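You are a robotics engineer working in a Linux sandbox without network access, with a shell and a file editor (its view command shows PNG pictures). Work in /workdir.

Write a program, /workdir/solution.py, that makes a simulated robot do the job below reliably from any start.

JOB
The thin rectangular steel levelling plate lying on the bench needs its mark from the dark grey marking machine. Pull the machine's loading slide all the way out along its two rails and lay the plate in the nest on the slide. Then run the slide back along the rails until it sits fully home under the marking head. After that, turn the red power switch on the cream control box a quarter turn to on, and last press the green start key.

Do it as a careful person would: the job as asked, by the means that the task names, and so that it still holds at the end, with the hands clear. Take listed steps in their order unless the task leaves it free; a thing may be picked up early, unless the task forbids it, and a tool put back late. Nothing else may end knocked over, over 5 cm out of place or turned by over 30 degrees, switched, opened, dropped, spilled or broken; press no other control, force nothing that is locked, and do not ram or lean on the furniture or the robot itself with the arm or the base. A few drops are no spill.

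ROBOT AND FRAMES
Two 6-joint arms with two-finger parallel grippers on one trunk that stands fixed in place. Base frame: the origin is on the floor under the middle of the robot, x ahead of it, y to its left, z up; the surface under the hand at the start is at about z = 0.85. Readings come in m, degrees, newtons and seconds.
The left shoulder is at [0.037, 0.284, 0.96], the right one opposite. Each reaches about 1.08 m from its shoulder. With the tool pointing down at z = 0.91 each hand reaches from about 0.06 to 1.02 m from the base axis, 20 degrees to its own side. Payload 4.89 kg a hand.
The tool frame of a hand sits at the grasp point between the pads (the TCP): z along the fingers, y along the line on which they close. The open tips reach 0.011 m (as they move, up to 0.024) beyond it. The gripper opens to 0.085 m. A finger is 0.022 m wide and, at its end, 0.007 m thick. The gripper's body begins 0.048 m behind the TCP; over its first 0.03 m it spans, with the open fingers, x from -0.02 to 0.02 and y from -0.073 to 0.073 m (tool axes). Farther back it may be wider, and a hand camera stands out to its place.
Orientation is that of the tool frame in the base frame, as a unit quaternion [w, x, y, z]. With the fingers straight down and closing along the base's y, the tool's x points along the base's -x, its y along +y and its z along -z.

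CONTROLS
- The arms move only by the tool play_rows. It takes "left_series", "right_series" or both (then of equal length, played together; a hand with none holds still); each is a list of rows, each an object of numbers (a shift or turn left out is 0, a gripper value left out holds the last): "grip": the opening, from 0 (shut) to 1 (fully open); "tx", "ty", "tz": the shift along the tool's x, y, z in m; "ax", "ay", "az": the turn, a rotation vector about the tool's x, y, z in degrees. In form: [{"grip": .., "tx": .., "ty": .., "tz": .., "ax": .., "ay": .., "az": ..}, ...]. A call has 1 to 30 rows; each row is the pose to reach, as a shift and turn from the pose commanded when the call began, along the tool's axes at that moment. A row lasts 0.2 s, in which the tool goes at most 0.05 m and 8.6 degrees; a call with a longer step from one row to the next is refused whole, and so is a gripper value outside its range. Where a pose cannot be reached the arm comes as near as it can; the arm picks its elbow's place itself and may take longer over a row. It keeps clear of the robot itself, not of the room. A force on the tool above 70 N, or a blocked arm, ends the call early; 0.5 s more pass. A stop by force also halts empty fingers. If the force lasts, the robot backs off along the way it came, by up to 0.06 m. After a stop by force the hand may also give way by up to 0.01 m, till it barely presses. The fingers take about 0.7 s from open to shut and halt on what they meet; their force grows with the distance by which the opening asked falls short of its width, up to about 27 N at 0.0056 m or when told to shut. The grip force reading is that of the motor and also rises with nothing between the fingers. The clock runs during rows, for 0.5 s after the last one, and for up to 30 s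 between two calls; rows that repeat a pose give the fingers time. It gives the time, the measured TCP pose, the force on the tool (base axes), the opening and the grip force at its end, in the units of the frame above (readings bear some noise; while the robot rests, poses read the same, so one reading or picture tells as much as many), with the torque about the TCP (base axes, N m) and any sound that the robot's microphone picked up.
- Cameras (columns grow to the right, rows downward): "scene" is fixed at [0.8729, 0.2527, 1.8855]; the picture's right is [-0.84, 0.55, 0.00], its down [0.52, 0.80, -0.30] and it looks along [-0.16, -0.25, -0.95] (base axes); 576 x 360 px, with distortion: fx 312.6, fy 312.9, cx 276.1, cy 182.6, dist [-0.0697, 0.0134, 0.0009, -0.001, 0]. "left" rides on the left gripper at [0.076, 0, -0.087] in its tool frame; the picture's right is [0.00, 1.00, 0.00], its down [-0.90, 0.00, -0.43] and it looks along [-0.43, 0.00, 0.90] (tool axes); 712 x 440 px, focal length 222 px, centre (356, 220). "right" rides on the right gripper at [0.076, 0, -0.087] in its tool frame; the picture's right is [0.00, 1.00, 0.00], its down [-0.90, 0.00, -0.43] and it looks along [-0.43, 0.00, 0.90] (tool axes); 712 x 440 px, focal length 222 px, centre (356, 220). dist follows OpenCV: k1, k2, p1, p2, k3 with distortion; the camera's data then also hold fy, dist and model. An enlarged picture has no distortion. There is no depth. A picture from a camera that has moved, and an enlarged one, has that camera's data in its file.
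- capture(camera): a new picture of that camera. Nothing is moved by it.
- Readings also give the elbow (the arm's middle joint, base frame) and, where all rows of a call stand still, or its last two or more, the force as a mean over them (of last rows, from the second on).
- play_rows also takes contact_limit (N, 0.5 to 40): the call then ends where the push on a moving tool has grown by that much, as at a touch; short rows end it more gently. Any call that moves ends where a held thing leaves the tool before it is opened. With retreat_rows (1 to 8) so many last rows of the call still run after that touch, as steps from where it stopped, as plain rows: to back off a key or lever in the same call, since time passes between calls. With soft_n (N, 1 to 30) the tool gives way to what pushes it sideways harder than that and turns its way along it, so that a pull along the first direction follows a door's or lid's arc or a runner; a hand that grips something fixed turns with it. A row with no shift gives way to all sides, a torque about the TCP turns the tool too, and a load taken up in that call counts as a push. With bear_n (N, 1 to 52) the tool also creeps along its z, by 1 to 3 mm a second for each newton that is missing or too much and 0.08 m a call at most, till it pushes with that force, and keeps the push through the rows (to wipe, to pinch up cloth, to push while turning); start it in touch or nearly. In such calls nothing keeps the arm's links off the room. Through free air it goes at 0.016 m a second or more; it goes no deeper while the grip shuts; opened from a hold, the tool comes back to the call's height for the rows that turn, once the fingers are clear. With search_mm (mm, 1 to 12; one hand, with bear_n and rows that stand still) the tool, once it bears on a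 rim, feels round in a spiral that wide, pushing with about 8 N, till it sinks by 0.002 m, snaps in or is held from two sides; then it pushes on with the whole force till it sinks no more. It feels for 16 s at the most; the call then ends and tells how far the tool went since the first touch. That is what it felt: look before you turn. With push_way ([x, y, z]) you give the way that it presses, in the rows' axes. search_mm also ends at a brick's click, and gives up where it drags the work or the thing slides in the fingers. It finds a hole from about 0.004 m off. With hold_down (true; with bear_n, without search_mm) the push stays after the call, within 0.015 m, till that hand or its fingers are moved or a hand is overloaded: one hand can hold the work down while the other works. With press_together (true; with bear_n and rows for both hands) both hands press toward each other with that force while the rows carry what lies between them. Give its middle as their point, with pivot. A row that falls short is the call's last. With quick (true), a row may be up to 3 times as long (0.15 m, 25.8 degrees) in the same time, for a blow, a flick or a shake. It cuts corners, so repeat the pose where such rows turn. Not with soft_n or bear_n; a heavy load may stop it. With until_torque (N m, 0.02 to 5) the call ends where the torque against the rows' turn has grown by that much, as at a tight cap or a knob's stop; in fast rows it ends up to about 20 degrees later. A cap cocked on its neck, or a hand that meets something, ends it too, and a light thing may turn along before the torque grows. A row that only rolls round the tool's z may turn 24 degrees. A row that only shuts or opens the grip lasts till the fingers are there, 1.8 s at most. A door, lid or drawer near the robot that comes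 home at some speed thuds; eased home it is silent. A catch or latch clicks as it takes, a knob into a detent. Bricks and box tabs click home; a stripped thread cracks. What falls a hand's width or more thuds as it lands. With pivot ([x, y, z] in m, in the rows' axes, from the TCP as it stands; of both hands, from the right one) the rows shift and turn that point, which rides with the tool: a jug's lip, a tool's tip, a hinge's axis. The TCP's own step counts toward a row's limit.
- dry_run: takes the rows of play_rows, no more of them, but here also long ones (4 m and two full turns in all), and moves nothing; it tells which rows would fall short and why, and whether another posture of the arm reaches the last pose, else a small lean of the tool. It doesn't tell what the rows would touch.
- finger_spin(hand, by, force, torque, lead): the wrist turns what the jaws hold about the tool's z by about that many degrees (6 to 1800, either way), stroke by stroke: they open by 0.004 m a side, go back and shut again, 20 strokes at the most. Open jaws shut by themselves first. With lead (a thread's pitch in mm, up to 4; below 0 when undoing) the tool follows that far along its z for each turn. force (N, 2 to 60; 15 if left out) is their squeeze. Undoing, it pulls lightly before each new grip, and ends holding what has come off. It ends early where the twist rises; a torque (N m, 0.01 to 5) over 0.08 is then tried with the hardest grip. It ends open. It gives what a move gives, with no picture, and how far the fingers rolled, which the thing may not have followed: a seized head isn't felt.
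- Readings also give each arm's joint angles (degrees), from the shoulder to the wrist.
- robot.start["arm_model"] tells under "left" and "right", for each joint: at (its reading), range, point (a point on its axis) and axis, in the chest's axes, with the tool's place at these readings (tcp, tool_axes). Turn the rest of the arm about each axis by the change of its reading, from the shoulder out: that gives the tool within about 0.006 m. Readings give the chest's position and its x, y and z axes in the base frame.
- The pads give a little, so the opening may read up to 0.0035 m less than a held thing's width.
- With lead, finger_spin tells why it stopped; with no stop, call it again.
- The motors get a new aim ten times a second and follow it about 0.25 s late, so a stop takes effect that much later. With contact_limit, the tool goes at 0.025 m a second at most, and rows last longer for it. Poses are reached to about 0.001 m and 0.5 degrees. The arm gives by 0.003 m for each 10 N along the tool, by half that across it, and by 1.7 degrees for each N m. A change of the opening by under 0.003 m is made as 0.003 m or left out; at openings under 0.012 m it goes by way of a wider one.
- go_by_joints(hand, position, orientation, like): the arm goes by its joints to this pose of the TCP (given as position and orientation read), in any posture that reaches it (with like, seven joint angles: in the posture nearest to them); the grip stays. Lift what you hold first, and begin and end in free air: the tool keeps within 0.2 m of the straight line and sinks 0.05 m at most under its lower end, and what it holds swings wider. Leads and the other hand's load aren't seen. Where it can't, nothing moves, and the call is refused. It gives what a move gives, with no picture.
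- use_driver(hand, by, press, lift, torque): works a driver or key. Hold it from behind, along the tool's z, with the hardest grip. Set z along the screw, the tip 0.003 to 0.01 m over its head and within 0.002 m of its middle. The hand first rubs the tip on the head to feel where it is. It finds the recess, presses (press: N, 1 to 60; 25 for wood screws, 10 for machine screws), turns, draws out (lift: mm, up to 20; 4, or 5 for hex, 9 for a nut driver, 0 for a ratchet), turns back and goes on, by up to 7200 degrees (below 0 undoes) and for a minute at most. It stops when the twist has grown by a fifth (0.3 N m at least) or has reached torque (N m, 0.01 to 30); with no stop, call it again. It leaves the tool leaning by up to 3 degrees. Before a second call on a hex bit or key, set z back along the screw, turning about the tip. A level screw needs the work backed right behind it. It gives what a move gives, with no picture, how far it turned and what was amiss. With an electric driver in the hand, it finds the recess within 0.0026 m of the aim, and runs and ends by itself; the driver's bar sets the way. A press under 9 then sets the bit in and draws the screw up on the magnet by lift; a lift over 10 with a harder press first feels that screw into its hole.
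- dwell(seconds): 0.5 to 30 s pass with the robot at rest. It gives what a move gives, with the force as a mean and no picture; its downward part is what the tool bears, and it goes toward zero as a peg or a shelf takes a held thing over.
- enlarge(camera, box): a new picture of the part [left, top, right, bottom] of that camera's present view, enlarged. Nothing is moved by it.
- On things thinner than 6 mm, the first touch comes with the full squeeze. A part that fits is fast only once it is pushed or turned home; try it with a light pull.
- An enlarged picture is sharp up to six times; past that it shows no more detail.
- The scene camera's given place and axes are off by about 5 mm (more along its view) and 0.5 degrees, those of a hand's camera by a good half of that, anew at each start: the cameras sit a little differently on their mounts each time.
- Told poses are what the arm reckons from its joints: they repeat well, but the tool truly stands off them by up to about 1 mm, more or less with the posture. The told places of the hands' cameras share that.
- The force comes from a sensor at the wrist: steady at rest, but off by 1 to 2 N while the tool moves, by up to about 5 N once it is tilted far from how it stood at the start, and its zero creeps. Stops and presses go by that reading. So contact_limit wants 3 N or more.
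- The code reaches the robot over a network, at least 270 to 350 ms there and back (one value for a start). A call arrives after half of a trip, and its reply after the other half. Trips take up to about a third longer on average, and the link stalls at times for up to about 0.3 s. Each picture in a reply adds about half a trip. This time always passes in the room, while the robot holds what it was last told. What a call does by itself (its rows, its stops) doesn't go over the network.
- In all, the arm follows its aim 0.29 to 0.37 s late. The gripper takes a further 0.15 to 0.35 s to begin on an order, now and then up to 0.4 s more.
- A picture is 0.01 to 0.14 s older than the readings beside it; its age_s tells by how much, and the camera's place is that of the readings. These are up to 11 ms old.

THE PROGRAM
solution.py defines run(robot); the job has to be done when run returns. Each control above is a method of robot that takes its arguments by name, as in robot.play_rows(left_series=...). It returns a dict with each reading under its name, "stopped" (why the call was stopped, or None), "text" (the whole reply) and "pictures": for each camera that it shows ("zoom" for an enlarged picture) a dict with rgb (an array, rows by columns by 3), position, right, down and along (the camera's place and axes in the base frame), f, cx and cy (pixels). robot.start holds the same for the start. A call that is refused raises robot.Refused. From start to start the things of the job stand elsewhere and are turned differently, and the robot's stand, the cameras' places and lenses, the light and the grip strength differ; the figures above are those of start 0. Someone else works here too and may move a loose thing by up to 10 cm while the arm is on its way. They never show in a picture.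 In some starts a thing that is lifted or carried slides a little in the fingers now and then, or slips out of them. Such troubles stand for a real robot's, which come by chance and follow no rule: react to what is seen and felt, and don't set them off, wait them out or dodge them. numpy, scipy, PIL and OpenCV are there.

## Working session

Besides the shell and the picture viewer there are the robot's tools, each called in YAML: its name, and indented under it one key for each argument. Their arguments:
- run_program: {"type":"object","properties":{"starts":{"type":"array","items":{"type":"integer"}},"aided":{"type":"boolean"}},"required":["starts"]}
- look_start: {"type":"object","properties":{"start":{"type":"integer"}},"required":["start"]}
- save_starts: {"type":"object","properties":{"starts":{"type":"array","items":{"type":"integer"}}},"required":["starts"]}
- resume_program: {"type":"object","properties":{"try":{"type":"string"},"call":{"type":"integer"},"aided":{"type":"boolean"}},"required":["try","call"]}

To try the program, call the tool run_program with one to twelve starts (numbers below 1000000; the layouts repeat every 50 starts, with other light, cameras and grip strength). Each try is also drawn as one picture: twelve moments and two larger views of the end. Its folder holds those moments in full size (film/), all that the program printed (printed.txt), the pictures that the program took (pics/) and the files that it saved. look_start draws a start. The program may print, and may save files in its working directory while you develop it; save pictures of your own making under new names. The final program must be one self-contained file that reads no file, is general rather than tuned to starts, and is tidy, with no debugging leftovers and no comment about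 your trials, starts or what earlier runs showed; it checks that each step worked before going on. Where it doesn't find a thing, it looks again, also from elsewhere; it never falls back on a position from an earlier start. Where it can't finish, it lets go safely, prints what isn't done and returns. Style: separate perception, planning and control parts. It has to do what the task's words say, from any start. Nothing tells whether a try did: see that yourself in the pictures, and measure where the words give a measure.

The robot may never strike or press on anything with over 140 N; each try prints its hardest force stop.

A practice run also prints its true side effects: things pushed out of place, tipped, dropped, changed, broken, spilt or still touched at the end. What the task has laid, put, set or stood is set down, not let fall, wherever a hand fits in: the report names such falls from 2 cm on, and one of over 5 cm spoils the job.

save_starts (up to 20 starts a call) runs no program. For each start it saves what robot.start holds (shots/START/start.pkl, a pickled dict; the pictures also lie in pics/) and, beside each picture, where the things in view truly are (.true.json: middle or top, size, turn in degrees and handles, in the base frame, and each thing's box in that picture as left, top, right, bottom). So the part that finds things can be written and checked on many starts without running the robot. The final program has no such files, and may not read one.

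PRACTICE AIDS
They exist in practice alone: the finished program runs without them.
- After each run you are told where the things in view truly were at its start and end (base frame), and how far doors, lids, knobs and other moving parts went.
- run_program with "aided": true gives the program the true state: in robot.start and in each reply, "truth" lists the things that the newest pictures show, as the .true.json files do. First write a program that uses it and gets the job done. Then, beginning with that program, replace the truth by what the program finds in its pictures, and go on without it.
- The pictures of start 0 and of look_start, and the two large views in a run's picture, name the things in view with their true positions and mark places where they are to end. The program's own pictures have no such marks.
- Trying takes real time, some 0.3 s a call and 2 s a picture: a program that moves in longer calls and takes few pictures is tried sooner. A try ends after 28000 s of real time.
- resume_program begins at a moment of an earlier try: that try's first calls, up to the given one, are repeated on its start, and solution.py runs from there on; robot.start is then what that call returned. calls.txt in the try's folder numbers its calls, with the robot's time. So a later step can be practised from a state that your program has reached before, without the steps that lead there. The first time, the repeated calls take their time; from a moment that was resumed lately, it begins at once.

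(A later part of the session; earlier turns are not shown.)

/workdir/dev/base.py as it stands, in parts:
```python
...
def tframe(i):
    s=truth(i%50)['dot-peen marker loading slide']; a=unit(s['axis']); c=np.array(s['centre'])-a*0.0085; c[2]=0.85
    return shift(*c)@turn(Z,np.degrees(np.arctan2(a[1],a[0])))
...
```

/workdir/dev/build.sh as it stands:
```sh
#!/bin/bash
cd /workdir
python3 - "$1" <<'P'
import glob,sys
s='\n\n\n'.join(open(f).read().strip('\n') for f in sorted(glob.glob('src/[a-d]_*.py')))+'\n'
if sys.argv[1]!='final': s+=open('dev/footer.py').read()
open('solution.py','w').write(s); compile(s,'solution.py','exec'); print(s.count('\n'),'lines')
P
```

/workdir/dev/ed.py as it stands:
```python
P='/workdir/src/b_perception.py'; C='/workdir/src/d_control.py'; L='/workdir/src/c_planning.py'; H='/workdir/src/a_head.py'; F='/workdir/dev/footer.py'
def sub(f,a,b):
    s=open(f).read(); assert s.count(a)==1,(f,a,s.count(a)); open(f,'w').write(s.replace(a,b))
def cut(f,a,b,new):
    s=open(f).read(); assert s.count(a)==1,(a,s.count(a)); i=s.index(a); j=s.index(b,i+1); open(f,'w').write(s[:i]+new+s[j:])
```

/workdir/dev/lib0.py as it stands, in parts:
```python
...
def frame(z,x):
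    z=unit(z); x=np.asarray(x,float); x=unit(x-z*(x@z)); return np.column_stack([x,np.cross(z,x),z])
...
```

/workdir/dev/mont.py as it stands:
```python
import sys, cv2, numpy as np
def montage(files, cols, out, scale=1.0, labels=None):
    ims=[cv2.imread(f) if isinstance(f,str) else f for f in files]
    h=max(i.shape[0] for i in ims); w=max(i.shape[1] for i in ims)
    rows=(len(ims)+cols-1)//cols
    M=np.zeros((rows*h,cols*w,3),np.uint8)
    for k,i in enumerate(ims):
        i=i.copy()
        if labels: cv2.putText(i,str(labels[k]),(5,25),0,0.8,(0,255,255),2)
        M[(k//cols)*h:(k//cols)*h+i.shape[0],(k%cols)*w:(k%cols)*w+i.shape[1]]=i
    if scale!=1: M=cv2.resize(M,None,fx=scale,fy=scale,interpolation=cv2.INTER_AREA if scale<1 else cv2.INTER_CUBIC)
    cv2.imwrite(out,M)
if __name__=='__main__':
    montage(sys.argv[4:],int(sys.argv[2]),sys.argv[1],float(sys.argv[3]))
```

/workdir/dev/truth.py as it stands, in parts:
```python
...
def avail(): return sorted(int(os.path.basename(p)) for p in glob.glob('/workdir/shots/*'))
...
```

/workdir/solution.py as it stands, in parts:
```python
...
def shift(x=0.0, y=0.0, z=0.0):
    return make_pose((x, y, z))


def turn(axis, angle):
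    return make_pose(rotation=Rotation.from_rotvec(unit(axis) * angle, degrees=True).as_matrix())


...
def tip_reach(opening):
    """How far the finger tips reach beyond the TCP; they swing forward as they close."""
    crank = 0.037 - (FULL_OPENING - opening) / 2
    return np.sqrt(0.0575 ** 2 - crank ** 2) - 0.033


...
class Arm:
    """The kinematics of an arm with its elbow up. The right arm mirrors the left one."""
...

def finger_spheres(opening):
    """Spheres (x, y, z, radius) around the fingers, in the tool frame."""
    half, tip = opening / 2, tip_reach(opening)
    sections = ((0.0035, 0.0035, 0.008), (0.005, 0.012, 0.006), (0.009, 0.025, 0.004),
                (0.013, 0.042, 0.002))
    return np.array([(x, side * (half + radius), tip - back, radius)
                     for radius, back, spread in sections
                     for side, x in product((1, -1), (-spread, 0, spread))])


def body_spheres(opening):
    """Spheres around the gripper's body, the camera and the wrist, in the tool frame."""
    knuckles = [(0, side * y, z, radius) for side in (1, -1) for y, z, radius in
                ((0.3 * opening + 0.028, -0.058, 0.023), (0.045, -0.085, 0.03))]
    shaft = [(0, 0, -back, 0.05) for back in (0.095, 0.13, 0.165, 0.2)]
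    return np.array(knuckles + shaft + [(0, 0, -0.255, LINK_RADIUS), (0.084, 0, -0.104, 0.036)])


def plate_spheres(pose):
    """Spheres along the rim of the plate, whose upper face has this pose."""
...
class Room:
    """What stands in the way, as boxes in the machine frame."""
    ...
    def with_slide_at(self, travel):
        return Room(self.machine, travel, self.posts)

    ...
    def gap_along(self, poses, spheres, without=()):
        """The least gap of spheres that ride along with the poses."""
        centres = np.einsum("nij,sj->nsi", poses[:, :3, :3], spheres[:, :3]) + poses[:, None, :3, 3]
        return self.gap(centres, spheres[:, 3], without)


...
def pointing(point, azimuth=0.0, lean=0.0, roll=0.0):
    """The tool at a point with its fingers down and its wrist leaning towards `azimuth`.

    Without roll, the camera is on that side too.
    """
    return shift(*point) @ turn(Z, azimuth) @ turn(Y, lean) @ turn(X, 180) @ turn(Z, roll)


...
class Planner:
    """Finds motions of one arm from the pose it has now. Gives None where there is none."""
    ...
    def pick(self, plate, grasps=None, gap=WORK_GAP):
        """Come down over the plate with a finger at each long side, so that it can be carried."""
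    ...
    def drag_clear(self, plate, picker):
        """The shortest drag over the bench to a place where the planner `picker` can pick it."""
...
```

View /workdir/runs/026_start127/pics/068_zoom.png

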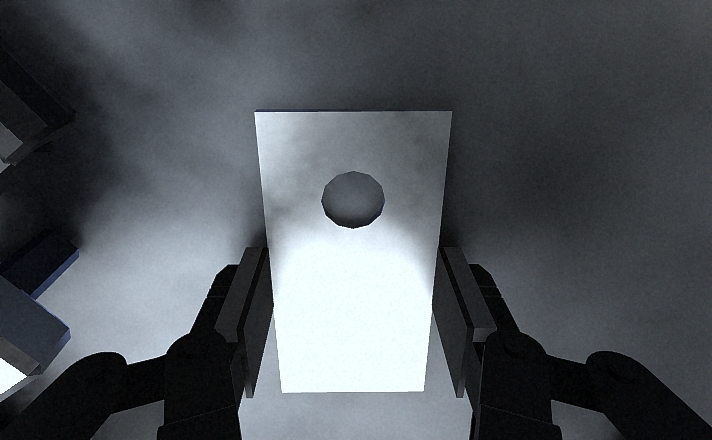

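View /workdir/runs/026_start127/pics/056_left.png

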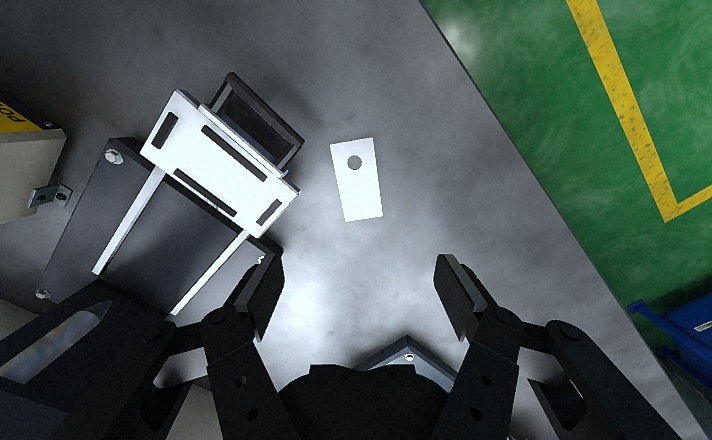

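```bash
cd /workdir/dev; for f in p14.py p15.py p16.py p17.py p18.py; do echo "=== $f"; head -40 $f; done; cat truth.py | head -50
```

```text
=== p14.py
import re,glob,sys,numpy as np
num=r'-?\d+\.?\d*'
def vals(l):
    l=l.split('->')[1] if '->' in l else l
    m=re.search(r'\[([^\]]*)\]\[([^\]]*)\]',l)
    return None if not m else np.array([float(x) for x in (m.group(1)+' '+m.group(2)).split()])
for f in sorted(sum([glob.glob(f'/workdir/runs/{p}_start*/trace.txt') for p in sys.argv[1:]],[])):
    L=open(f).read().split('\n'); hand=None; ev=[]
    i0=[i for i,l in enumerate(L) if '>lay_plate' in l]
    if not i0: continue
    i0=i0[-1]
    def hand_before(i):
        while not re.match(r'\s*\[\d+\] [\d.]+ [lr] ',L[i]): i-=1
        return vals(L[i].split('r ',1)[1].split('}')[-1])
    ib=max(i for i in range(i0) if 'locate_nest ->' in L[i] and vals(L[i]) is not None)
    ih=min(i for i in range(i0,len(L)) if 'locate_nest ->' in L[i])
    ia=min(i for i in range(ih+1,len(L)) if 'locate_nest ->' in L[i])
    ip=min(i for i in range(ia,len(L)) if 'locate_plate_on_slide ->' in L[i])
    ihp=min(i for i in range(i0,len(L)) if 'locate_held_plate ->' in L[i])
    isd=min(i for i in range(i0,len(L)) if '>set_down' in L[i])
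    b,h,a,p,hp=[vals(L[i]) for i in (ib,ih,ia,ip,ihp)]
    hb,hh,ha,hs=hand_before(ib),hand_before(ih),hand_before(ia),hand_before(isd+2)
    g=lambda v:'%5.1f %5.1f %5.1f'%(v[0],v[1],v[3]) if v is not None else 'None'
    print(f.split('/')[-2][:11].ljust(11),'yaws %4.0f %4.0f %4.0f'%(hb[3],hh[3],ha[3]),'| before-after',g(b-a),'| held-after',g(h-a if h is not None else None),'| plate-nest',g(p-a if p is not None else None), '| pred x %.1f'%(hp[0]-hh[0]+hs[0]-a[0]))
=== p15.py
from base import *
import base
def best(view,guess,hs):
    edges=fence_edges(view,guess)
    rough=candidates(view,edges,guess,hs,np.arange(-4,5,2),0.001,faint=0.2)
    ms=[fit_outline(view,edges,p,(0.002,0.002,0.003,0.1,0.1,1.5),0.002,faint=12.0) for p in rough]
    return max(ms,key=lambda m:m.support.mean())
ims=[]
for d in sorted(glob.glob('/workdir/runs/01[256]_*')):
    r=os.path.basename(d); i=int(r.split('start')[1]); T=tframe(i)@shift(z=0.05)
    calls=[(int(l.split()[0]),l.split()[3]) for l in open(d+'/calls.txt') if l.split()[3] in('capture','enlarge')]
    def pic(n):
        f=sorted(x for x in glob.glob(d+'/pics/*.png') if '/000_' not in x)[[c for c,_ in calls].index(n)]
        p=json.load(open(f[:-4]+'.json')); p['rgb']=cv2.imread(f)[...,::-1]; return View(p)
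    wide=pic(calls[0][0]); c=nest_candidates(wide); z=pic(calls[1][0]); m=best(z,c[0],(0.01,0.01))
    print(r,'cand0 err',mm(twist_between(T,c[0]))[[0,1,5]].round(),'fit',round(m.support.mean(),2),mm(twist_between(T,m.pose))[[0,1,2,5]].round(1))
    if m.support.mean()<0.52: ims.append(cv2.resize(draw(z,fence_edges(z,m.pose),m.pose,s=1),(432,270)))
ims+= [ims[0]*0]*(9-len(ims))
cv2.imwrite('/workdir/dev/m1.png',np.vstack([np.hstack(ims[k:k+3]) for k in (0,3,6)]))
=== p16.py
from base import *
# electrode detector: scores of true and false detections on all wide pictures of the runs
def true_posts(i):
    Mi=np.linalg.inv(tframe(i)); P=[]
    for c in ('scene','left','right'):
        for f in glob.glob(f'/workdir/shots/{i%50}/pics/000_{c}.true.json'):
            P+=[transform(Mi,t['centre'])[:2] for t in json.load(open(f))['things'] if 'electrode' in t['name']]
    return P
def scan(view,machine,thr=0.12):
    red, green, blue = np.moveaxis(view.rgb, 2, 0)
    copper = np.uint8((red - green > 0.10 * (red + 20)) & (red - blue > 0.16 * (red + 20))
                      & (green > 0.35 * red) & (green - blue < 1.2 * (red - green) + 10))
    cell = 0.003
    xs, ys = np.arange(0.06, BENCH_FRONT - POST_RADIUS, cell), np.arange(-0.7, BENCH_END, cell)
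    free_bench = (xs[None, :] > 0.13) | (ys[:, None] < -0.15)
    out=[]
    while len(out) < 10:
        layers = [np.nan_to_num(view.flatten(copper, machine @ shift(z=h), xs, ys)) for h in np.linspace(0.005, 0.045, 5)]
        score = cv2.GaussianBlur(np.mean(layers, axis=0), (0, 0), 0.006 / cell) * free_bench
        r, c = np.unravel_index(np.argmax(score), score.shape)
        if score[r,c] < thr: break
        p=np.array([xs[c], ys[r]]); out.append((p,score[r,c]))
        hull = around(machine @ shift(*p, POST_HEIGHT / 2), 1.5 * POST_RADIUS, 1.5 * POST_RADIUS, 0.6 * POST_HEIGHT)
        cv2.fillConvexPoly(copper, cv2.convexHull(np.int32(view.project(hull))), 0)
    return out
rows=[];n=0
for d in sorted(glob.glob('/workdir/runs/0[12]*_start*')):
    i=int(d.split('start')[1]); M=tframe(i)
    for f in sorted(glob.glob(d+'/pics/*_left.png')+glob.glob(d+'/pics/*_right.png')+glob.glob(d+'/pics/*_scene.png')):
        if '/000_' in f: continue
        p=json.load(open(f[:-4]+'.json')); p['rgb']=cv2.imread(f)[...,::-1]; n+=1
        for q,s in scan(View(p),M):
            rows.append((f[14:],*np.round(q*1000),round(float(s),2)))
pickle.dump(rows,open('/tmp/posts.pkl','wb')); print(n,len(rows))
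for r in rows:
    if r[2]>-200: print(r)
=== p17.py
from base import *
print(sorted({(round(place_of(tframe(i))[0],3),round(place_of(tframe(i))[1],3),round(heading_of(tframe(i)))) for i in avail()}))
f=lambda s:1 if s else 0
for yaw in (135,180,225):
  for x in (0.8,0.84,0.877,0.912,0.95,0.985,1.02,1.07):
    line=f'{yaw} x{x:.2f} '
    for y in (-0.25,-0.18,-0.106,-0.035,0.035,0.106,0.18):
        M=shift(x,y,0.85)@turn(Z,yaw); room=Room(M,0,[]); out=room.with_slide_at(0.17); panel=M@PANEL_IN_MACHINE
        res=np.zeros(8,int)
        for n in ('left','right'):
            a=Arm(n); rest=pointing(a.mirror*(0.42,0.38,1.22),180); p=Planner(a,room,rest); po=Planner(a,out,rest)
            tests=[lambda:any(p.viewpoint(room.nest,s,(40,50),0.18) for s in ((0,),(20,),(-20,))),lambda:p.move_slide(0.17),lambda:any(po.viewpoint(out.nest,s,(0,15,30),0.08) for s in ((90,-90),(0,),(45,-45))),po.grasps,lambda:po.move_slide(0),
                   lambda:any(p.viewpoint(panel@shift(0,0.07,0.005),s,(45,55),d) for s,d in (((0,),0.09),((12,-12),0.11),((0,),0.15))),lambda:p.turn_switch(panel,-45),lambda:p.press_key(panel,KEY_FACE)]
            for k,t in enumerate(tests):
                if not res[k]: res[k]=f(t())
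        line+=' '+''.join(c if r else '_' for c,r in zip('hpogbvsk',res)).replace('hpogbvsk','   ok   ')
    print(line,flush=True)
=== p18.py
from base import *
rows=[];afar=[];near=[];pl=[];conf=[]
for d in sorted(glob.glob('/workdir/runs/0*_start*')):
    if not os.path.exists(d+'/trace.txt') or os.path.basename(d)[:3] not in ('012','015','017','019','023','024'): continue
    L=open(d+'/trace.txt').read().split('\n'); name=os.path.basename(d); i=int(name.split('start')[1])
    ns=[max(eval(l.split('support')[1]) or [0]) for l in L if 'nest support' in l and len(eval(l.split('support')[1]))>1]
    if ns: afar.append(ns[0]); near+=ns[1:]
    conf+=[np.mean(eval(l.split('support')[1])) for l in L if 'confirm support' in l]
    for k,l in enumerate(L):
        if 'locate_panel ->' in l and 'None' not in l:
            n=int(re.search(r'\[(\d+)\]',L[k-1]).group(1))
            calls=[int(x.split()[0]) for x in open(d+'/calls.txt') if x.split()[3] in('capture','enlarge')]
            cal=re.findall(r'calib (\[.*\])','\n'.join(L[:k]))[-1]
            f=sorted(x for x in glob.glob(d+'/pics/*.png') if '/000_' not in x)[calls.index(n)]
            p=json.load(open(f[:-4]+'.json')); p['rgb']=cv2.imread(f)[...,::-1]
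            v=View(p,from_twist(np.array(eval(cal))*[1e-3,1e-3,1e-3,1,1,1]))
            panel=locate_panel(v,tframe(i)@PANEL_IN_MACHINE)
            if panel is None: print('no panel',name); continue
            left,right,bottom,top=DISPLAY
            g=v.flatten(v.rgb[...,1],panel@PANEL_FRONT,np.arange(left,right,0.001),np.arange(bottom,top,0.001))
            a,b=np.percentile(np.nan_to_num(g),(20,90))
            grid=np.arange(-0.025,0.025,0.0005); gr=np.nan_to_num(v.flatten(v.tint('green'),panel@shift(*KEY_FACE)@PANEL_FRONT@shift(z=-0.003),grid,grid))
            area=(gr>max(0.5*gr.max(),12)).sum()*0.0005**2/(np.pi*KEY_RADIUS**2)
            ang=[x for x in L[k:k+5] if 'switch_angle' in x][0].split()[2]
            rows.append((float(ang) if ang!='None' else np.nan,b-a,area,gr.max()))
R=np.array(rows); on=R[:,0]>0
q=lambda x:np.round(np.percentile(x,(0,5,50,95,100)),2)
print(len(R),'angle None',np.isnan(R[:,0]).sum())
print('display off',q(R[~on,1]),'on',q(R[on,1]),'(limit 70)'); print('angle on',q(R[on,0]),'(limit 37)')
print('key area',q(R[:,2]),'(0.5..1.8) green',q(R[:,3]))
print('nest afar',q(afar),'(0.4) near',q(near),'(0.65)'); print('confirm',np.round(sorted(conf)[:22],2),'(0.65)')
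import json, pickle, numpy as np, glob, os
def truth(i):
    T={}
    for c in ('scene','left','right'):
        for t in json.load(open(f'/workdir/shots/{i}/pics/000_{c}.true.json'))['things']:
            T.setdefault(t['name'],t)
    return T
def start(i): return pickle.load(open(f'/workdir/shots/{i}/start.pkl','rb'))
def avail(): return sorted(int(os.path.basename(p)) for p in glob.glob('/workdir/shots/*'))
if __name__=='__main__':
    names=set()
    for i in avail():
        T=truth(i); names|=set(T)
        s=T['dot-peen marker loading slide']; p=[v for k,v in T.items() if 'plate' in k][0]
        sw=T['dot-peen marker power switch']; k=T.get('dot-peen marker start key',{'centre':[0,0,0]}); d=T.get('dot-peen marker text dial',{'now':None})
        a=np.array(s['axis']); a/=np.linalg.norm(a); 
        h=np.array(s['handles'][0])-s['centre']
        b=np.array([-a[1],a[0],0]); c=np.array(s['centre'])
        L=lambda q: np.round([(np.array(q)-c)@a,(np.array(q)-c)@b,q[2]],3)
        st=start(i)
        print(i,s['centre'],'yaw %.1f'%np.degrees(np.arctan2(a[1],a[0])),s['shut_open'],s['now'],'plate',p['centre'],L(p['centre']),p['size'],p['yaw'],'sw',L(sw['centre']),sw['now'],sw['shut_open'],'key',L(k['centre']),'dial',d['now'], 'h',L(s['handles'][0]))
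    print(names)
    for i in avail():
        st=start(i); print(i,st['left_position'],st['right_position'],st['chest position'],st['pictures']['scene']['position'],st['pictures']['scene']['f'],st['pictures']['left']['f'],st['pictures']['left']['rgb'].shape,st['pictures']['scene']['rgb'].shape, st['pictures']['scene'].get('model'), st['left_orientation'])
```

```bash
cd /workdir/dev; cat base.py; cp ../solution.py /tmp/solution_026.py; cp -r ../src /tmp/src_026
python3 - <<'E'
from ed import *
cut(L,'def finger_spheres(opening):','def body_spheres','''def finger_spheres(opening):
    """Spheres (x, y, z, radius) around the fingers and their outer links, in the tool frame."""
    half, tip = opening / 2, tip_reach(opening)
    sections = ((0.0035, 0.0035, 0.0035, 0.008), (0.005, 0.012, 0.005, 0.006),
                (0.009, 0.025, 0.009, 0.004), (0.013, 0.042, 0.013, 0.002),
                (0.026, 0.051, 0.009, 0.008), (0.028, 0.063, 0.009, 0.008))
    return np.array([(x, side * (half + out), tip - back, radius)
                     for out, back, radius, spread in sections
                     for side, x in product((1, -1), (-spread, 0, spread))])


''')
E
cd ..; dev/build.sh
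cat > dev/p19.py <<'E'
import sys,time,importlib.util,numpy as np
def load(f,n):
    sp=importlib.util.spec_from_file_location(n,f); m=importlib.util.module_from_spec(sp); sp.loader.exec_module(m); return m
import base
from base import tframe,avail
old=load('/tmp/solution_026.py','o'); new=load('/workdir/solution.py','n')
rng=np.random.default_rng(int(sys.argv[1]))
def verdict(S,M,plate,out):
    room=S.Room(M,0.17 if out else 0,[]); drawn=room.with_slide_at(0.17)
    arms=[S.Arm(n) for n in('left','right')]; rest=[S.pointing(a.mirror*(0.42,0.38,1.22),180) for a in arms]
    pk=[S.Planner(a,drawn,r) for a,r in zip(arms,rest)]
    if any(p.pick(plate) for p in pk): return 'pick'
    for p in pk:
        for a,r in zip(arms,rest):
            if S.Planner(a,room,r).drag_clear(plate,p): return 'drag'
    return 'NONE'
from collections import Counter
C=Counter()
for k in range(int(sys.argv[2])):
    i=rng.choice(avail()); M=tframe(i)
    x,y,h=rng.uniform(0.17,0.37),rng.uniform(-0.25,0.15),rng.uniform(0,180)
    plate=M@new.shift(x,y,0.003)@new.turn(new.Z,h)
    if new.Room(M,0,[]).gap_along(plate[None],new.plate_spheres(np.eye(4)),('bench','left rail','right rail'))<0.0005: continue
    out=bool(rng.integers(2))
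    t=time.process_time(); a=verdict(old,M,plate,out); t1=time.process_time(); b=verdict(new,M,plate,out); t2=time.process_time()
    C[a,b,out]+=1
    if a!=b or b=='NONE': print(i,round(x*1e3),round(y*1e3),round(h),out,a,b,round(t1-t,1),round(t2-t1,1),flush=True)
print(C)
E
cd dev; (timeout 500 python3 p19.py 1 120 > /tmp/p19a.txt 2>&1 &) ; timeout 500 python3 p19.py 2 120 > /tmp/p19b.txt 2>&1; sleep 20; cat /tmp/p19a.txt /tmp/p19b.txt
```

```text
import sys,time,pickle,json,glob,os; sys.path.insert(0,'/workdir/dev')
from truth import *
from mont import montage
exec(''.join(open(f).read() for f in sorted(glob.glob('/workdir/src/[a-d]_*.py'))))
def tframe(i):
    s=truth(i%50)['dot-peen marker loading slide']; a=unit(s['axis']); c=np.array(s['centre'])-a*0.0085; c[2]=0.85
    return shift(*c)@turn(Z,np.degrees(np.arctan2(a[1],a[0])))
def tplate(i):
    p=truth(i%50)['one hundred by fifty millimetre levelling plate']; return shift(*p['centre'][:2],0.853)@turn(Z,p['yaw'])
np.set_printoptions(precision=2,suppress=True,linewidth=200)
def draw(view,edges,pose,im=None,col=(0,0,255),s=2):
    if im is None: im=cv2.resize(np.ascontiguousarray(view.rgb[...,::-1]).astype(np.uint8),None,fx=s,fy=s,interpolation=cv2.INTER_CUBIC)
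    for e in edges:
        for p in view.project(transform(pose,e.points)):
            q=(p+0.5)*s-0.5
            if np.all(np.abs(q)<1e4): cv2.circle(im,tuple(int(v) for v in np.rint(q*16)),14,col,-1,cv2.LINE_AA,4)
    return im
def saved(r): return pickle.load(open(f'/workdir/runs/{r}/saved.pkl','rb'))
def mm(t): return np.r_[t[:3]*1000,t[3:]]
def rpose(r,n):
    q=r[n+'_orientation']; return make_pose(r[n+'_position'],Rotation.from_quat([q[1],q[2],q[3],q[0]]).as_matrix())
def smount(i,n='left'):
    s=start(i); return np.linalg.inv(rpose(s,n))@View(s['pictures'][n]).told
import re
def runpic(run,n,corr=None):
    d=sorted(glob.glob(f"/workdir/runs/{run}*"))[0]
    calls=[int(l.split()[0]) for l in open(d+'/calls.txt') if l.split()[3] in('capture','enlarge')]
    f=sorted(x for x in glob.glob(d+'/pics/*.png') if '/000_' not in x)[calls.index(n)]
    p=json.load(open(f[:-4]+'.json')); p['rgb']=cv2.imread(f)[...,::-1]
    if corr is None:
        m=re.findall(r'calib (\[.*\])',open(d+'/trace.txt' if os.path.exists(d+'/trace.txt') else d+'/printed.txt').read())
        corr=from_twist(np.array(eval(m[0]))*[1e-3,1e-3,1e-3,1,1,1]) if m and p.get('dist') is None and p['position'][2]<1.5 else np.eye(4)
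    return View(p,corr)
1592 lines
15 256 97 114 True pick drag 0.0 0.2
2 238 -33 35 True NONE NONE 70.4 76.1
5 274 -58 97 False pick drag 0.0 0.1
13 281 -21 24 False pick drag 0.0 0.3
Counter({('pick', 'pick', False): 50, ('pick', 'pick', True): 47, ('drag', 'drag', True): 10, ('drag', 'drag', False): 9, ('pick', 'drag', False): 2, ('pick', 'drag', True): 1, ('NONE', 'NONE', True): 1})
2 238 -41 39 True NONE NONE 67.7 67.3
16 215 26 100 True NONE NONE 69.8 69.2
2 229 121 141 False pick drag 0.0 0.1
7 180 -94 66 False pick drag 0.0 0.2
3 209 -31 52 True NONE NONE 46.4 50.7
24 219 -10 78 True NONE NONE 51.7 53.5
```

run_program:
  starts: [127,177,171,173,178,179,150,153,156,159]
  aided: true

```text
start 127: the program ran to its end; ended at 170 s after 84 calls; force stops 0; side effects: none; picture: runs/027_start127/film.png
truly, at the start (base frame, m): dot-peen marker loading slide middle [0.835, -0.029, 0.894], slid to 0.0 (shut 0.0, open 0.17); one hundred by fifty millimetre levelling plate middle [0.743, 0.284, 0.851], turned -169.0 degrees; dot-peen marker marking nest top [0.841, -0.035, 0.9], turned -135.0 degrees; dot-peen marker power switch middle [0.648, -0.111, 0.916], turned to 0.0 degrees (shut 0.0, open 90.0); dot-peen marker start key middle [0.554, -0.214, 0.92], slid to -0.0 (shut 0.0, open 0.005); dot-peen marker text dial middle [0.599, -0.16, 0.916], turned to -0.0 degrees (shut 0.0, open 90.0); dot-peen marker stylus middle [0.841, -0.035, 1.046], slid to 0.0 (shut 0.0, open 0.047)
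truly, at the end (base frame, m): dot-peen marker loading slide middle [0.835, -0.029, 0.894], slid to 0.0 (shut 0.0, open 0.17); one hundred by fifty millimetre levelling plate middle [0.839, -0.034, 0.903], turned -135.0 degrees; dot-peen marker marking nest top [0.841, -0.035, 0.9], turned -135.0 degrees; dot-peen marker power switch middle [0.648, -0.111, 0.916], turned to 90.0 degrees (shut 0.0, open 90.0); dot-peen marker start key middle [0.554, -0.214, 0.92], slid to -0.0 (shut 0.0, open 0.005); dot-peen marker text dial middle [0.599, -0.16, 0.916], turned to -0.0 degrees (shut 0.0, open 90.0)
truly, parts that move: dot-peen marker loading slide slides from 0 (shut) to 170 (open) mm: 0 at the start, 0 to 170 on the way, 0 at the end; dot-peen marker power switch turns from 0 (shut) to 90 (open) degrees: 0 at the start, 0 to 90 on the way, 90 at the end; dot-peen marker start key slides from 0 (shut) to 5 (open) mm: -0 at the start, -0 to 4.4 on the way, -0 at the end; dot-peen marker text dial turns from 0 (shut) to 90 (open) degrees: -0 at the start, -0 to -0 on the way, -0 at the end; dot-peen marker stylus slides from 0 (shut) to 47 (open) mm: 0 at the start, 0 to 45.6 on the way, 45.6 at the end; caps drawer slides from 0 (shut) to 464 (open) mm: 0 at the start, 0 to 0 on the way, 0 at the end; bushes drawer slides from 0 (shut) to 464 (open) mm: 0 at the start, 0 to 0 on the way, 0 at the end; tip dresser dressing head slides from 0 (shut) to 112 (open) mm: -0 at the start, -0 to -0 on the way, -0 at the end
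calibrate find_plate pull_slide_out pick_plate carry_plate lay_plate seat_plate push_slide_home read_panel read_panel
The plate is loaded, the power is on and the start key has been pressed.

start 177: the program ran to its end; ended at 174 s after 86 calls; force stops 0; side effects: none; picture: runs/027_start177/film.png
truly, at the start (base frame, m): dot-peen marker loading slide middle [0.835, -0.029, 0.894], slid to 0.0 (shut 0.0, open 0.17); one hundred by fifty millimetre levelling plate middle [0.743, 0.284, 0.851], turned -169.0 degrees; dot-peen marker marking nest top [0.841, -0.035, 0.9], turned -135.0 degrees; dot-peen marker power switch middle [0.648, -0.111, 0.916], turned to 0.0 degrees (shut 0.0, open 90.0); dot-peen marker start key middle [0.554, -0.214, 0.92], slid to -0.0 (shut 0.0, open 0.005); dot-peen marker text dial middle [0.599, -0.16, 0.916], turned to -0.0 degrees (shut 0.0, open 90.0)
truly, at the end (base frame, m): dot-peen marker loading slide middle [0.835, -0.029, 0.894], slid to 0.0 (shut 0.0, open 0.17); one hundred by fifty millimetre levelling plate middle [0.839, -0.034, 0.903], turned -135.0 degrees; dot-peen marker marking nest top [0.841, -0.035, 0.9], turned -135.0 degrees; dot-peen marker power switch middle [0.648, -0.111, 0.916], turned to 90.0 degrees (shut 0.0, open 90.0); dot-peen marker start key middle [0.554, -0.214, 0.92], slid to -0.0 (shut 0.0, open 0.005); dot-peen marker text dial middle [0.599, -0.16, 0.916], turned to -0.0 degrees (shut 0.0, open 90.0)
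truly, parts that move: dot-peen marker loading slide slides from 0 (shut) to 170 (open) mm: 0 at the start, 0 to 170 on the way, 0 at the end; dot-peen marker power switch turns from 0 (shut) to 90 (open) degrees: 0 at the start, 0 to 90 on the way, 90 at the end; dot-peen marker start key slides from 0 (shut) to 5 (open) mm: -0 at the start, -0 to 4.6 on the way, -0 at the end; dot-peen marker text dial turns from 0 (shut) to 90 (open) degrees: -0 at the start, -0 to -0 on the way, -0 at the end; caps drawer slides from 0 (shut) to 464 (open) mm: 0 at the start, 0 to 0 on the way, 0 at the end; dot-peen marker stylus slides from 0 (shut) to 47 (open) mm: 0 at the start, 0 to 0 on the way, 0 at the end; bushes drawer slides from 0 (shut) to 464 (open) mm: 0 at the start, 0 to 0 on the way, 0 at the end
calibrate find_plate pull_slide_out pick_plate carry_plate lay_plate seat_plate push_slide_home read_panel read_panel
The plate is loaded, the power is on and the start key has been pressed.

start 171: the program ran to its end; ended at 188 s after 92 calls; force stops 0; side effects: none; picture: runs/027_start171/film.png
truly, at the start (base frame, m): dot-peen marker loading slide middle [0.871, 0.006, 0.894], slid to 0.0 (shut 0.0, open 0.17); one hundred by fifty millimetre levelling plate middle [0.866, 0.283, 0.851], turned -4.0 degrees; dot-peen marker marking nest top [0.877, 0.0, 0.9], turned -135.0 degrees; dot-peen marker power switch middle [0.684, -0.076, 0.916], turned to 0.0 degrees (shut 0.0, open 90.0); dot-peen marker start key middle [0.589, -0.179, 0.92], slid to -0.0 (shut 0.0, open 0.005); dot-peen marker text dial middle [0.634, -0.125, 0.916], turned to -0.0 degrees (shut 0.0, open 90.0); dot-peen marker stylus middle [0.877, 0.0, 1.046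], slid to 0.0 (shut 0.0, open 0.047); caps drawer middle [0.704, 0.075, 0.688], slid to 0.0 (shut 0.0, open 0.464)
truly, at the end (base frame, m): dot-peen marker loading slide middle [0.871, 0.006, 0.894], slid to 0.0 (shut 0.0, open 0.17); one hundred by fifty millimetre levelling plate middle [0.874, 0.001, 0.903], turned 45.0 degrees; dot-peen marker marking nest top [0.877, 0.0, 0.9], turned -135.0 degrees; dot-peen marker power switch middle [0.684, -0.076, 0.916], turned to 90.0 degrees (shut 0.0, open 90.0); dot-peen marker start key middle [0.589, -0.179, 0.92], slid to -0.0 (shut 0.0, open 0.005)
truly, parts that move: dot-peen marker loading slide slides from 0 (shut) to 170 (open) mm: 0 at the start, 0 to 170 on the way, 0 at the end; dot-peen marker power switch turns from 0 (shut) to 90 (open) degrees: 0 at the start, 0 to 90 on the way, 90 at the end; dot-peen marker start key slides from 0 (shut) to 5 (open) mm: -0 at the start, -0 to 4.5 on the way, -0 at the end; dot-peen marker text dial turns from 0 (shut) to 90 (open) degrees: -0 at the start, -0 to -0 on the way, -0 at the end; dot-peen marker stylus slides from 0 (shut) to 47 (open) mm: 0 at the start, 0 to 45.6 on the way, 45.6 at the end; caps drawer slides from 0 (shut) to 464 (open) mm: 0 at the start, 0 to 0 on the way, 0 at the end; bushes drawer slides from 0 (shut) to 464 (open) mm: 0 at the start, 0 to 0 on the way, 0 at the end; tip dresser feed lever turns from 0 (shut) to 75 (open) degrees: -0 at the start, -0 to -0 on the way, -0 at the end
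calibrate find_plate pull_slide_out pick_plate find_plate pick_plate carry_plate lay_plate seat_plate push_slide_home read_panel read_panel
The plate is loaded, the power is on and the start key has been pressed.

start 173: the program ran to its end; ended at 179 s after 86 calls; force stops 0; side effects: none; picture: runs/027_start173/film.png
truly, at the start (base frame, m): dot-peen marker loading slide middle [0.906, -0.1, 0.894], slid to 0.0 (shut 0.0, open 0.17); one hundred by fifty millimetre levelling plate middle [0.818, 0.159, 0.851], turned -92.0 degrees; dot-peen marker power switch middle [0.719, -0.182, 0.916], turned to 0.0 degrees (shut 0.0, open 90.0); dot-peen marker start key middle [0.624, -0.285, 0.92], slid to -0.0 (shut 0.0, open 0.005); dot-peen marker text dial middle [0.669, -0.231, 0.916], turned to -0.0 degrees (shut 0.0, open 90.0); dot-peen marker stylus middle [0.912, -0.106, 1.046], slid to 0.0 (shut 0.0, open 0.047)
truly, at the end (base frame, m): dot-peen marker loading slide middle [0.906, -0.1, 0.894], slid to 0.0 (shut 0.0, open 0.17); one hundred by fifty millimetre levelling plate middle [0.91, -0.104, 0.903], turned -135.0 degrees; dot-peen marker power switch middle [0.719, -0.182, 0.916], turned to 90.0 degrees (shut 0.0, open 90.0); dot-peen marker start key middle [0.624, -0.285, 0.92], slid to -0.0 (shut 0.0, open 0.005); dot-peen marker text dial middle [0.669, -0.231, 0.916], turned to -0.0 degrees (shut 0.0, open 90.0)
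truly, parts that move: dot-peen marker loading slide slides from 0 (shut) to 170 (open) mm: 0 at the start, 0 to 170 on the way, 0 at the end; dot-peen marker power switch turns from 0 (shut) to 90 (open) degrees: 0 at the start, 0 to 90 on the way, 90 at the end; dot-peen marker start key slides from 0 (shut) to 5 (open) mm: -0 at the start, -0 to 4.5 on the way, -0 at the end; dot-peen marker text dial turns from 0 (shut) to 90 (open) degrees: -0 at the start, -0 to -0 on the way, -0 at the end; dot-peen marker stylus slides from 0 (shut) to 47 (open) mm: 0 at the start, 0 to 45.6 on the way, 0.3 at the end; caps drawer slides from 0 (shut) to 464 (open) mm: 0 at the start, 0 to 0 on the way, 0 at the end; bushes drawer slides from 0 (shut) to 464 (open) mm: 0 at the start, 0 to 0 on the way, 0 at the end
calibrate find_plate pull_slide_out pick_plate carry_plate lay_plate seat_plate push_slide_home read_panel read_panel
The plate is loaded, the power is on and the start key has been pressed.

start 178: the program ran to its end; ended at 195 s after 93 calls; force stops 0; side effects: none; picture: runs/027_start178/film.png
truly, at the start (base frame, m): dot-peen marker loading slide middle [0.871, -0.065, 0.894], slid to 0.0 (shut 0.0, open 0.17); one hundred by fifty millimetre levelling plate middle [0.663, 0.064, 0.851], turned -32.0 degrees; dot-peen marker marking nest top [0.877, -0.071, 0.9], turned -135.0 degrees; dot-peen marker power switch middle [0.684, -0.146, 0.916], turned to 0.0 degrees (shut 0.0, open 90.0); dot-peen marker start key middle [0.589, -0.25, 0.92], slid to -0.0 (shut 0.0, open 0.005); dot-peen marker text dial middle [0.634, -0.196, 0.916], turned to -0.0 degrees (shut 0.0, open 90.0); dot-peen marker stylus middle [0.877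, -0.071, 1.046], slid to 0.0 (shut 0.0, open 0.047)
truly, at the end (base frame, m): dot-peen marker loading slide middle [0.871, -0.065, 0.894], slid to 0.0 (shut 0.0, open 0.17); one hundred by fifty millimetre levelling plate middle [0.875, -0.069, 0.903], turned 45.0 degrees; dot-peen marker power switch middle [0.684, -0.146, 0.916], turned to 90.0 degrees (shut 0.0, open 90.0); dot-peen marker start key middle [0.589, -0.25, 0.92], slid to -0.0 (shut 0.0, open 0.005); dot-peen marker text dial middle [0.634, -0.196, 0.916], turned to -0.0 degrees (shut 0.0, open 90.0)
truly, parts that move: dot-peen marker loading slide slides from 0 (shut) to 170 (open) mm: 0 at the start, 0 to 170 on the way, 0 at the end; dot-peen marker power switch turns from 0 (shut) to 90 (open) degrees: 0 at the start, 0 to 90 on the way, 90 at the end; dot-peen marker start key slides from 0 (shut) to 5 (open) mm: -0 at the start, -0 to 4.5 on the way, -0 at the end; dot-peen marker text dial turns from 0 (shut) to 90 (open) degrees: -0 at the start, -0 to -0 on the way, -0 at the end; dot-peen marker stylus slides from 0 (shut) to 47 (open) mm: 0 at the start, 0 to 0 on the way, 0 at the end; caps drawer slides from 0 (shut) to 464 (open) mm: 0 at the start, 0 to 0 on the way, 0 at the end; bushes drawer slides from 0 (shut) to 464 (open) mm: 0 at the start, 0 to 0 on the way, 0 at the end
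calibrate find_plate slide_plate find_plate pull_slide_out pick_plate carry_plate lay_plate seat_plate push_slide_home read_panel read_panel
The plate is loaded, the power is on and the start key has been pressed.

start 179: the program ran to its end; ended at 325 s after 168 calls; force stops 0; side effects: none; picture: runs/027_start179/film.png
truly, at the start (base frame, m): dot-peen marker loading slide middle [0.906, -0.1, 0.894], slid to 0.0 (shut 0.0, open 0.17); one hundred by fifty millimetre levelling plate middle [0.877, 0.137, 0.851], turned 4.0 degrees; dot-peen marker marking nest top [0.912, -0.106, 0.9], turned -135.0 degrees; dot-peen marker power switch middle [0.719, -0.182, 0.916], turned to 0.0 degrees (shut 0.0, open 90.0); dot-peen marker start key middle [0.624, -0.285, 0.92], slid to -0.0 (shut 0.0, open 0.005); dot-peen marker text dial middle [0.669, -0.231, 0.916], turned to -0.0 degrees (shut 0.0, open 90.0); dot-peen marker stylus middle [0.912, -0.106, 1.046], slid to 0.0 (shut 0.0, open 0.047); mushroomed electrode middle [0.866, 0.258, 0.88], turned -135.0 degrees
truly, at the end (base frame, m): dot-peen marker loading slide middle [0.906, -0.1, 0.894], slid to 0.0 (shut 0.0, open 0.17); one hundred by fifty millimetre levelling plate middle [0.91, -0.105, 0.903], turned 45.0 degrees; dot-peen marker marking nest top [0.912, -0.106, 0.9], turned -135.0 degrees; dot-peen marker power switch middle [0.719, -0.182, 0.916], turned to 90.0 degrees (shut 0.0, open 90.0); dot-peen marker start key middle [0.624, -0.285, 0.92], slid to -0.0 (shut 0.0, open 0.005); dot-peen marker text dial middle [0.669, -0.231, 0.916], turned to -0.0 degrees (shut 0.0, open 90.0)
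truly, parts that move: dot-peen marker loading slide slides from 0 (shut) to 170 (open) mm: 0 at the start, 0 to 170 on the way, 0 at the end; dot-peen marker power switch turns from 0 (shut) to 90 (open) degrees: 0 at the start, 0 to 90 on the way, 90 at the end; dot-peen marker start key slides from 0 (shut) to 5 (open) mm: -0 at the start, -0 to 4.7 on the way, -0 at the end; dot-peen marker text dial turns from 0 (shut) to 90 (open) degrees: -0 at the start, -0 to -0 on the way, -0 at the end; dot-peen marker stylus slides from 0 (shut) to 47 (open) mm: 0 at the start, 0 to 45.6 on the way, 0.3 at the end; caps drawer slides from 0 (shut) to 464 (open) mm: 0 at the start, 0 to 0 on the way, 0 at the end; bushes drawer slides from 0 (shut) to 464 (open) mm: 0 at the start, 0 to 0 on the way, 0 at the end
calibrate find_plate pull_slide_out pick_plate carry_plate find_plate pick_plate carry_plate seat_plate find_plate seat_plate push_slide_home find_plate pull_slide_out pick_plate carry_plate find_plate pick_plate carry_plate lay_plate seat_plate push_slide_home read_panel read_panel
The plate is loaded, the power is on and the start key has been pressed.

start 150: the program ran to its end; ended at 200 s after 108 calls; force stops 0; side effects: none; picture: runs/027_start150/film.png
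truly, at the start (base frame, m): dot-peen marker loading slide middle [0.906, -0.1, 0.894], slid to 0.0 (shut 0.0, open 0.17); one hundred by fifty millimetre levelling plate middle [0.956, 0.298, 0.851], turned -124.0 degrees; dot-peen marker power switch middle [0.719, -0.182, 0.916], turned to 0.0 degrees (shut 0.0, open 90.0); dot-peen marker start key middle [0.624, -0.285, 0.92], slid to -0.0 (shut 0.0, open 0.005); dot-peen marker text dial middle [0.669, -0.231, 0.916], turned to -0.0 degrees (shut 0.0, open 90.0); dot-peen marker stylus middle [0.912, -0.106, 1.046], slid to 0.0 (shut 0.0, open 0.047)
truly, at the end (base frame, m): dot-peen marker loading slide middle [0.906, -0.1, 0.894], slid to 0.0 (shut 0.0, open 0.17); one hundred by fifty millimetre levelling plate middle [0.91, -0.105, 0.903], turned -135.0 degrees; dot-peen marker power switch middle [0.719, -0.182, 0.916], turned to 90.0 degrees (shut 0.0, open 90.0); dot-peen marker start key middle [0.624, -0.285, 0.92], slid to -0.0 (shut 0.0, open 0.005); dot-peen marker text dial middle [0.669, -0.231, 0.916], turned to -0.0 degrees (shut 0.0, open 90.0)
truly, parts that move: dot-peen marker loading slide slides from 0 (shut) to 170 (open) mm: 0 at the start, 0 to 170 on the way, 0 at the end; dot-peen marker power switch turns from 0 (shut) to 90 (open) degrees: 0 at the start, 0 to 90 on the way, 90 at the end; dot-peen marker start key slides from 0 (shut) to 5 (open) mm: -0 at the start, -0 to 5 on the way, -0 at the end; dot-peen marker text dial turns from 0 (shut) to 90 (open) degrees: -0 at the start, -0 to -0 on the way, -0 at the end; dot-peen marker stylus slides from 0 (shut) to 47 (open) mm: 0 at the start, 0 to 45.6 on the way, 0.3 at the end; caps drawer slides from 0 (shut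) to 464 (open) mm: 0 at the start, 0 to 0 on the way, 0 at the end; bushes drawer slides from 0 (shut) to 464 (open) mm: 0 at the start, 0 to 0 on the way, 0 at the end; tip dresser dressing head slides from 0 (shut) to 112 (open) mm: -0 at the start, -0 to -0 on the way, -0 at the end
calibrate find_plate slide_plate find_plate pull_slide_out pick_plate carry_plate find_plate pick_plate carry_plate lay_plate seat_plate push_slide_home read_panel read_panel
The plate is loaded, the power is on and the start key has been pressed.

start 153: the program ran to its end; ended at 183 s after 93 calls; force stops 0; side effects: none; picture: runs/027_start153/film.png
truly, at the start (base frame, m): dot-peen marker loading slide middle [0.906, -0.1, 0.894], slid to 0.0 (shut 0.0, open 0.17); one hundred by fifty millimetre levelling plate middle [0.671, 0.042, 0.851], turned -122.0 degrees; dot-peen marker marking nest top [0.912, -0.106, 0.9], turned -135.0 degrees; dot-peen marker power switch middle [0.719, -0.182, 0.916], turned to 0.0 degrees (shut 0.0, open 90.0); dot-peen marker start key middle [0.624, -0.285, 0.92], slid to -0.0 (shut 0.0, open 0.005); dot-peen marker text dial middle [0.669, -0.231, 0.916], turned to -0.0 degrees (shut 0.0, open 90.0)
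truly, at the end (base frame, m): dot-peen marker loading slide middle [0.906, -0.1, 0.894], slid to 0.0 (shut 0.0, open 0.17); one hundred by fifty millimetre levelling plate middle [0.91, -0.103, 0.903], turned -135.0 degrees; dot-peen marker marking nest top [0.912, -0.106, 0.9], turned -135.0 degrees; dot-peen marker power switch middle [0.719, -0.182, 0.916], turned to 90.0 degrees (shut 0.0, open 90.0); dot-peen marker start key middle [0.624, -0.285, 0.92], slid to -0.0 (shut 0.0, open 0.005); dot-peen marker text dial middle [0.669, -0.231, 0.916], turned to -0.0 degrees (shut 0.0, open 90.0)
truly, parts that move: dot-peen marker loading slide slides from 0 (shut) to 170 (open) mm: 0 at the start, 0 to 170 on the way, 0 at the end; dot-peen marker power switch turns from 0 (shut) to 90 (open) degrees: 0 at the start, 0 to 90 on the way, 90 at the end; dot-peen marker start key slides from 0 (shut) to 5 (open) mm: -0 at the start, -0 to 4.4 on the way, -0 at the end; dot-peen marker text dial turns from 0 (shut) to 90 (open) degrees: -0 at the start, -0 to -0 on the way, -0 at the end; caps drawer slides from 0 (shut) to 464 (open) mm: 0 at the start, 0 to 0 on the way, 0 at the end; bushes drawer slides from 0 (shut) to 464 (open) mm: 0 at the start, 0 to 0 on the way, 0 at the end; dot-peen marker stylus slides from 0 (shut) to 47 (open) mm: 0 at the start, 0 to 45.6 on the way, 0.3 at the end
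calibrate find_plate slide_plate find_plate pull_slide_out pick_plate carry_plate lay_plate seat_plate push_slide_home read_panel read_panel
The plate is loaded, the power is on and the start key has been pressed.

start 156: the program ran to its end; ended at 182 s after 84 calls; force stops 0; side effects: none; picture: runs/027_start156/film.png
truly, at the start (base frame, m): dot-peen marker loading slide middle [0.906, -0.029, 0.894], slid to 0.0 (shut 0.0, open 0.17); one hundred by fifty millimetre levelling plate middle [0.895, 0.441, 0.851], turned -35.0 degrees; dot-peen marker marking nest top [0.912, -0.035, 0.9], turned -135.0 degrees; dot-peen marker power switch middle [0.719, -0.111, 0.916], turned to 0.0 degrees (shut 0.0, open 90.0); dot-peen marker start key middle [0.624, -0.214, 0.92], slid to -0.0 (shut 0.0, open 0.005); dot-peen marker text dial middle [0.669, -0.16, 0.916], turned to -0.0 degrees (shut 0.0, open 90.0); dot-peen marker stylus middle [0.912, -0.035, 1.046], slid to 0.0 (shut 0.0, open 0.047)
truly, at the end (base frame, m): dot-peen marker loading slide middle [0.906, -0.029, 0.894], slid to 0.0 (shut 0.0, open 0.17); one hundred by fifty millimetre levelling plate middle [0.91, -0.034, 0.903], turned -135.0 degrees; dot-peen marker marking nest top [0.912, -0.035, 0.9], turned -135.0 degrees; dot-peen marker power switch middle [0.719, -0.111, 0.916], turned to 90.0 degrees (shut 0.0, open 90.0); dot-peen marker start key middle [0.624, -0.214, 0.92], slid to -0.0 (shut 0.0, open 0.005)
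truly, parts that move: dot-peen marker loading slide slides from 0 (shut) to 170 (open) mm: 0 at the start, 0 to 170 on the way, 0 at the end; dot-peen marker power switch turns from 0 (shut) to 90 (open) degrees: 0 at the start, 0 to 90 on the way, 90 at the end; dot-peen marker start key slides from 0 (shut) to 5 (open) mm: -0 at the start, -0 to 4 on the way, -0 at the end; dot-peen marker text dial turns from 0 (shut) to 90 (open) degrees: -0 at the start, -0 to -0 on the way, -0 at the end; dot-peen marker stylus slides from 0 (shut) to 47 (open) mm: 0 at the start, 0 to 45.6 on the way, 45.6 at the end; caps drawer slides from 0 (shut) to 464 (open) mm: 0 at the start, 0 to 0 on the way, 0 at the end; bushes drawer slides from 0 (shut) to 464 (open) mm: 0 at the start, 0 to 0 on the way, 0 at the end; tip dresser dressing head slides from 0 (shut) to 112 (open) mm: -0 at the start, -0 to -0 on the way, -0 at the end
calibrate find_plate pull_slide_out pick_plate carry_plate lay_plate seat_plate push_slide_home read_panel read_panel
The plate is loaded, the power is on and the start key has been pressed.

start 159: the program ran to its end; ended at 291 s after 154 calls; force stops 0; side effects: none; picture: runs/027_start159/film.png
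truly, at the start (base frame, m): dot-peen marker loading slide middle [0.871, -0.065, 0.894], slid to 0.0 (shut 0.0, open 0.17); one hundred by fifty millimetre levelling plate middle [1.086, 0.395, 0.851], turned -37.0 degrees; dot-peen marker marking nest top [0.877, -0.071, 0.9], turned -135.0 degrees; dot-peen marker power switch middle [0.684, -0.146, 0.916], turned to 0.0 degrees (shut 0.0, open 90.0); dot-peen marker start key middle [0.589, -0.25, 0.92], slid to -0.0 (shut 0.0, open 0.005); dot-peen marker text dial middle [0.634, -0.196, 0.916], turned to -0.0 degrees (shut 0.0, open 90.0); dot-peen marker stylus middle [0.877, -0.071, 1.046], slid to 0.0 (shut 0.0, open 0.047)
truly, at the end (base frame, m): dot-peen marker loading slide middle [0.871, -0.065, 0.894], slid to 0.0 (shut 0.0, open 0.17); one hundred by fifty millimetre levelling plate middle [0.875, -0.07, 0.903], turned -135.0 degrees; dot-peen marker marking nest top [0.877, -0.071, 0.9], turned -135.0 degrees; dot-peen marker power switch middle [0.684, -0.146, 0.916], turned to 90.0 degrees (shut 0.0, open 90.0); dot-peen marker start key middle [0.589, -0.25, 0.92], slid to -0.0 (shut 0.0, open 0.005); dot-peen marker text dial middle [0.634, -0.196, 0.916], turned to -0.0 degrees (shut 0.0, open 90.0)
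truly, parts that move: dot-peen marker loading slide slides from 0 (shut) to 170 (open) mm: 0 at the start, 0 to 170 on the way, 0 at the end; dot-peen marker power switch turns from 0 (shut) to 90 (open) degrees: 0 at the start, 0 to 90 on the way, 90 at the end; dot-peen marker start key slides from 0 (shut) to 5 (open) mm: -0 at the start, -0 to 4.1 on the way, -0 at the end; dot-peen marker text dial turns from 0 (shut) to 90 (open) degrees: -0 at the start, -0 to -0 on the way, -0 at the end; dot-peen marker stylus slides from 0 (shut) to 47 (open) mm: 0 at the start, 0 to 0 on the way, 0 at the end; caps drawer slides from 0 (shut) to 464 (open) mm: 0 at the start, 0 to 0 on the way, 0 at the end; bushes drawer slides from 0 (shut) to 464 (open) mm: 0 at the start, 0 to 0 on the way, 0 at the end; tip dresser power switch turns from 0 (shut) to 90 (open) degrees: 0 at the start, 0 to 0 on the way, 0 at the end
calibrate find_plate slide_plate find_plate pull_slide_out pick_plate carry_plate find_plate pick_plate carry_plate find_plate pick_plate carry_plate find_plate pick_plate carry_plate find_plate pick_plate carry_plate lay_plate seat_plate push_slide_home read_panel read_panel
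The plate is loaded, the power is on and the start key has been pressed.
```

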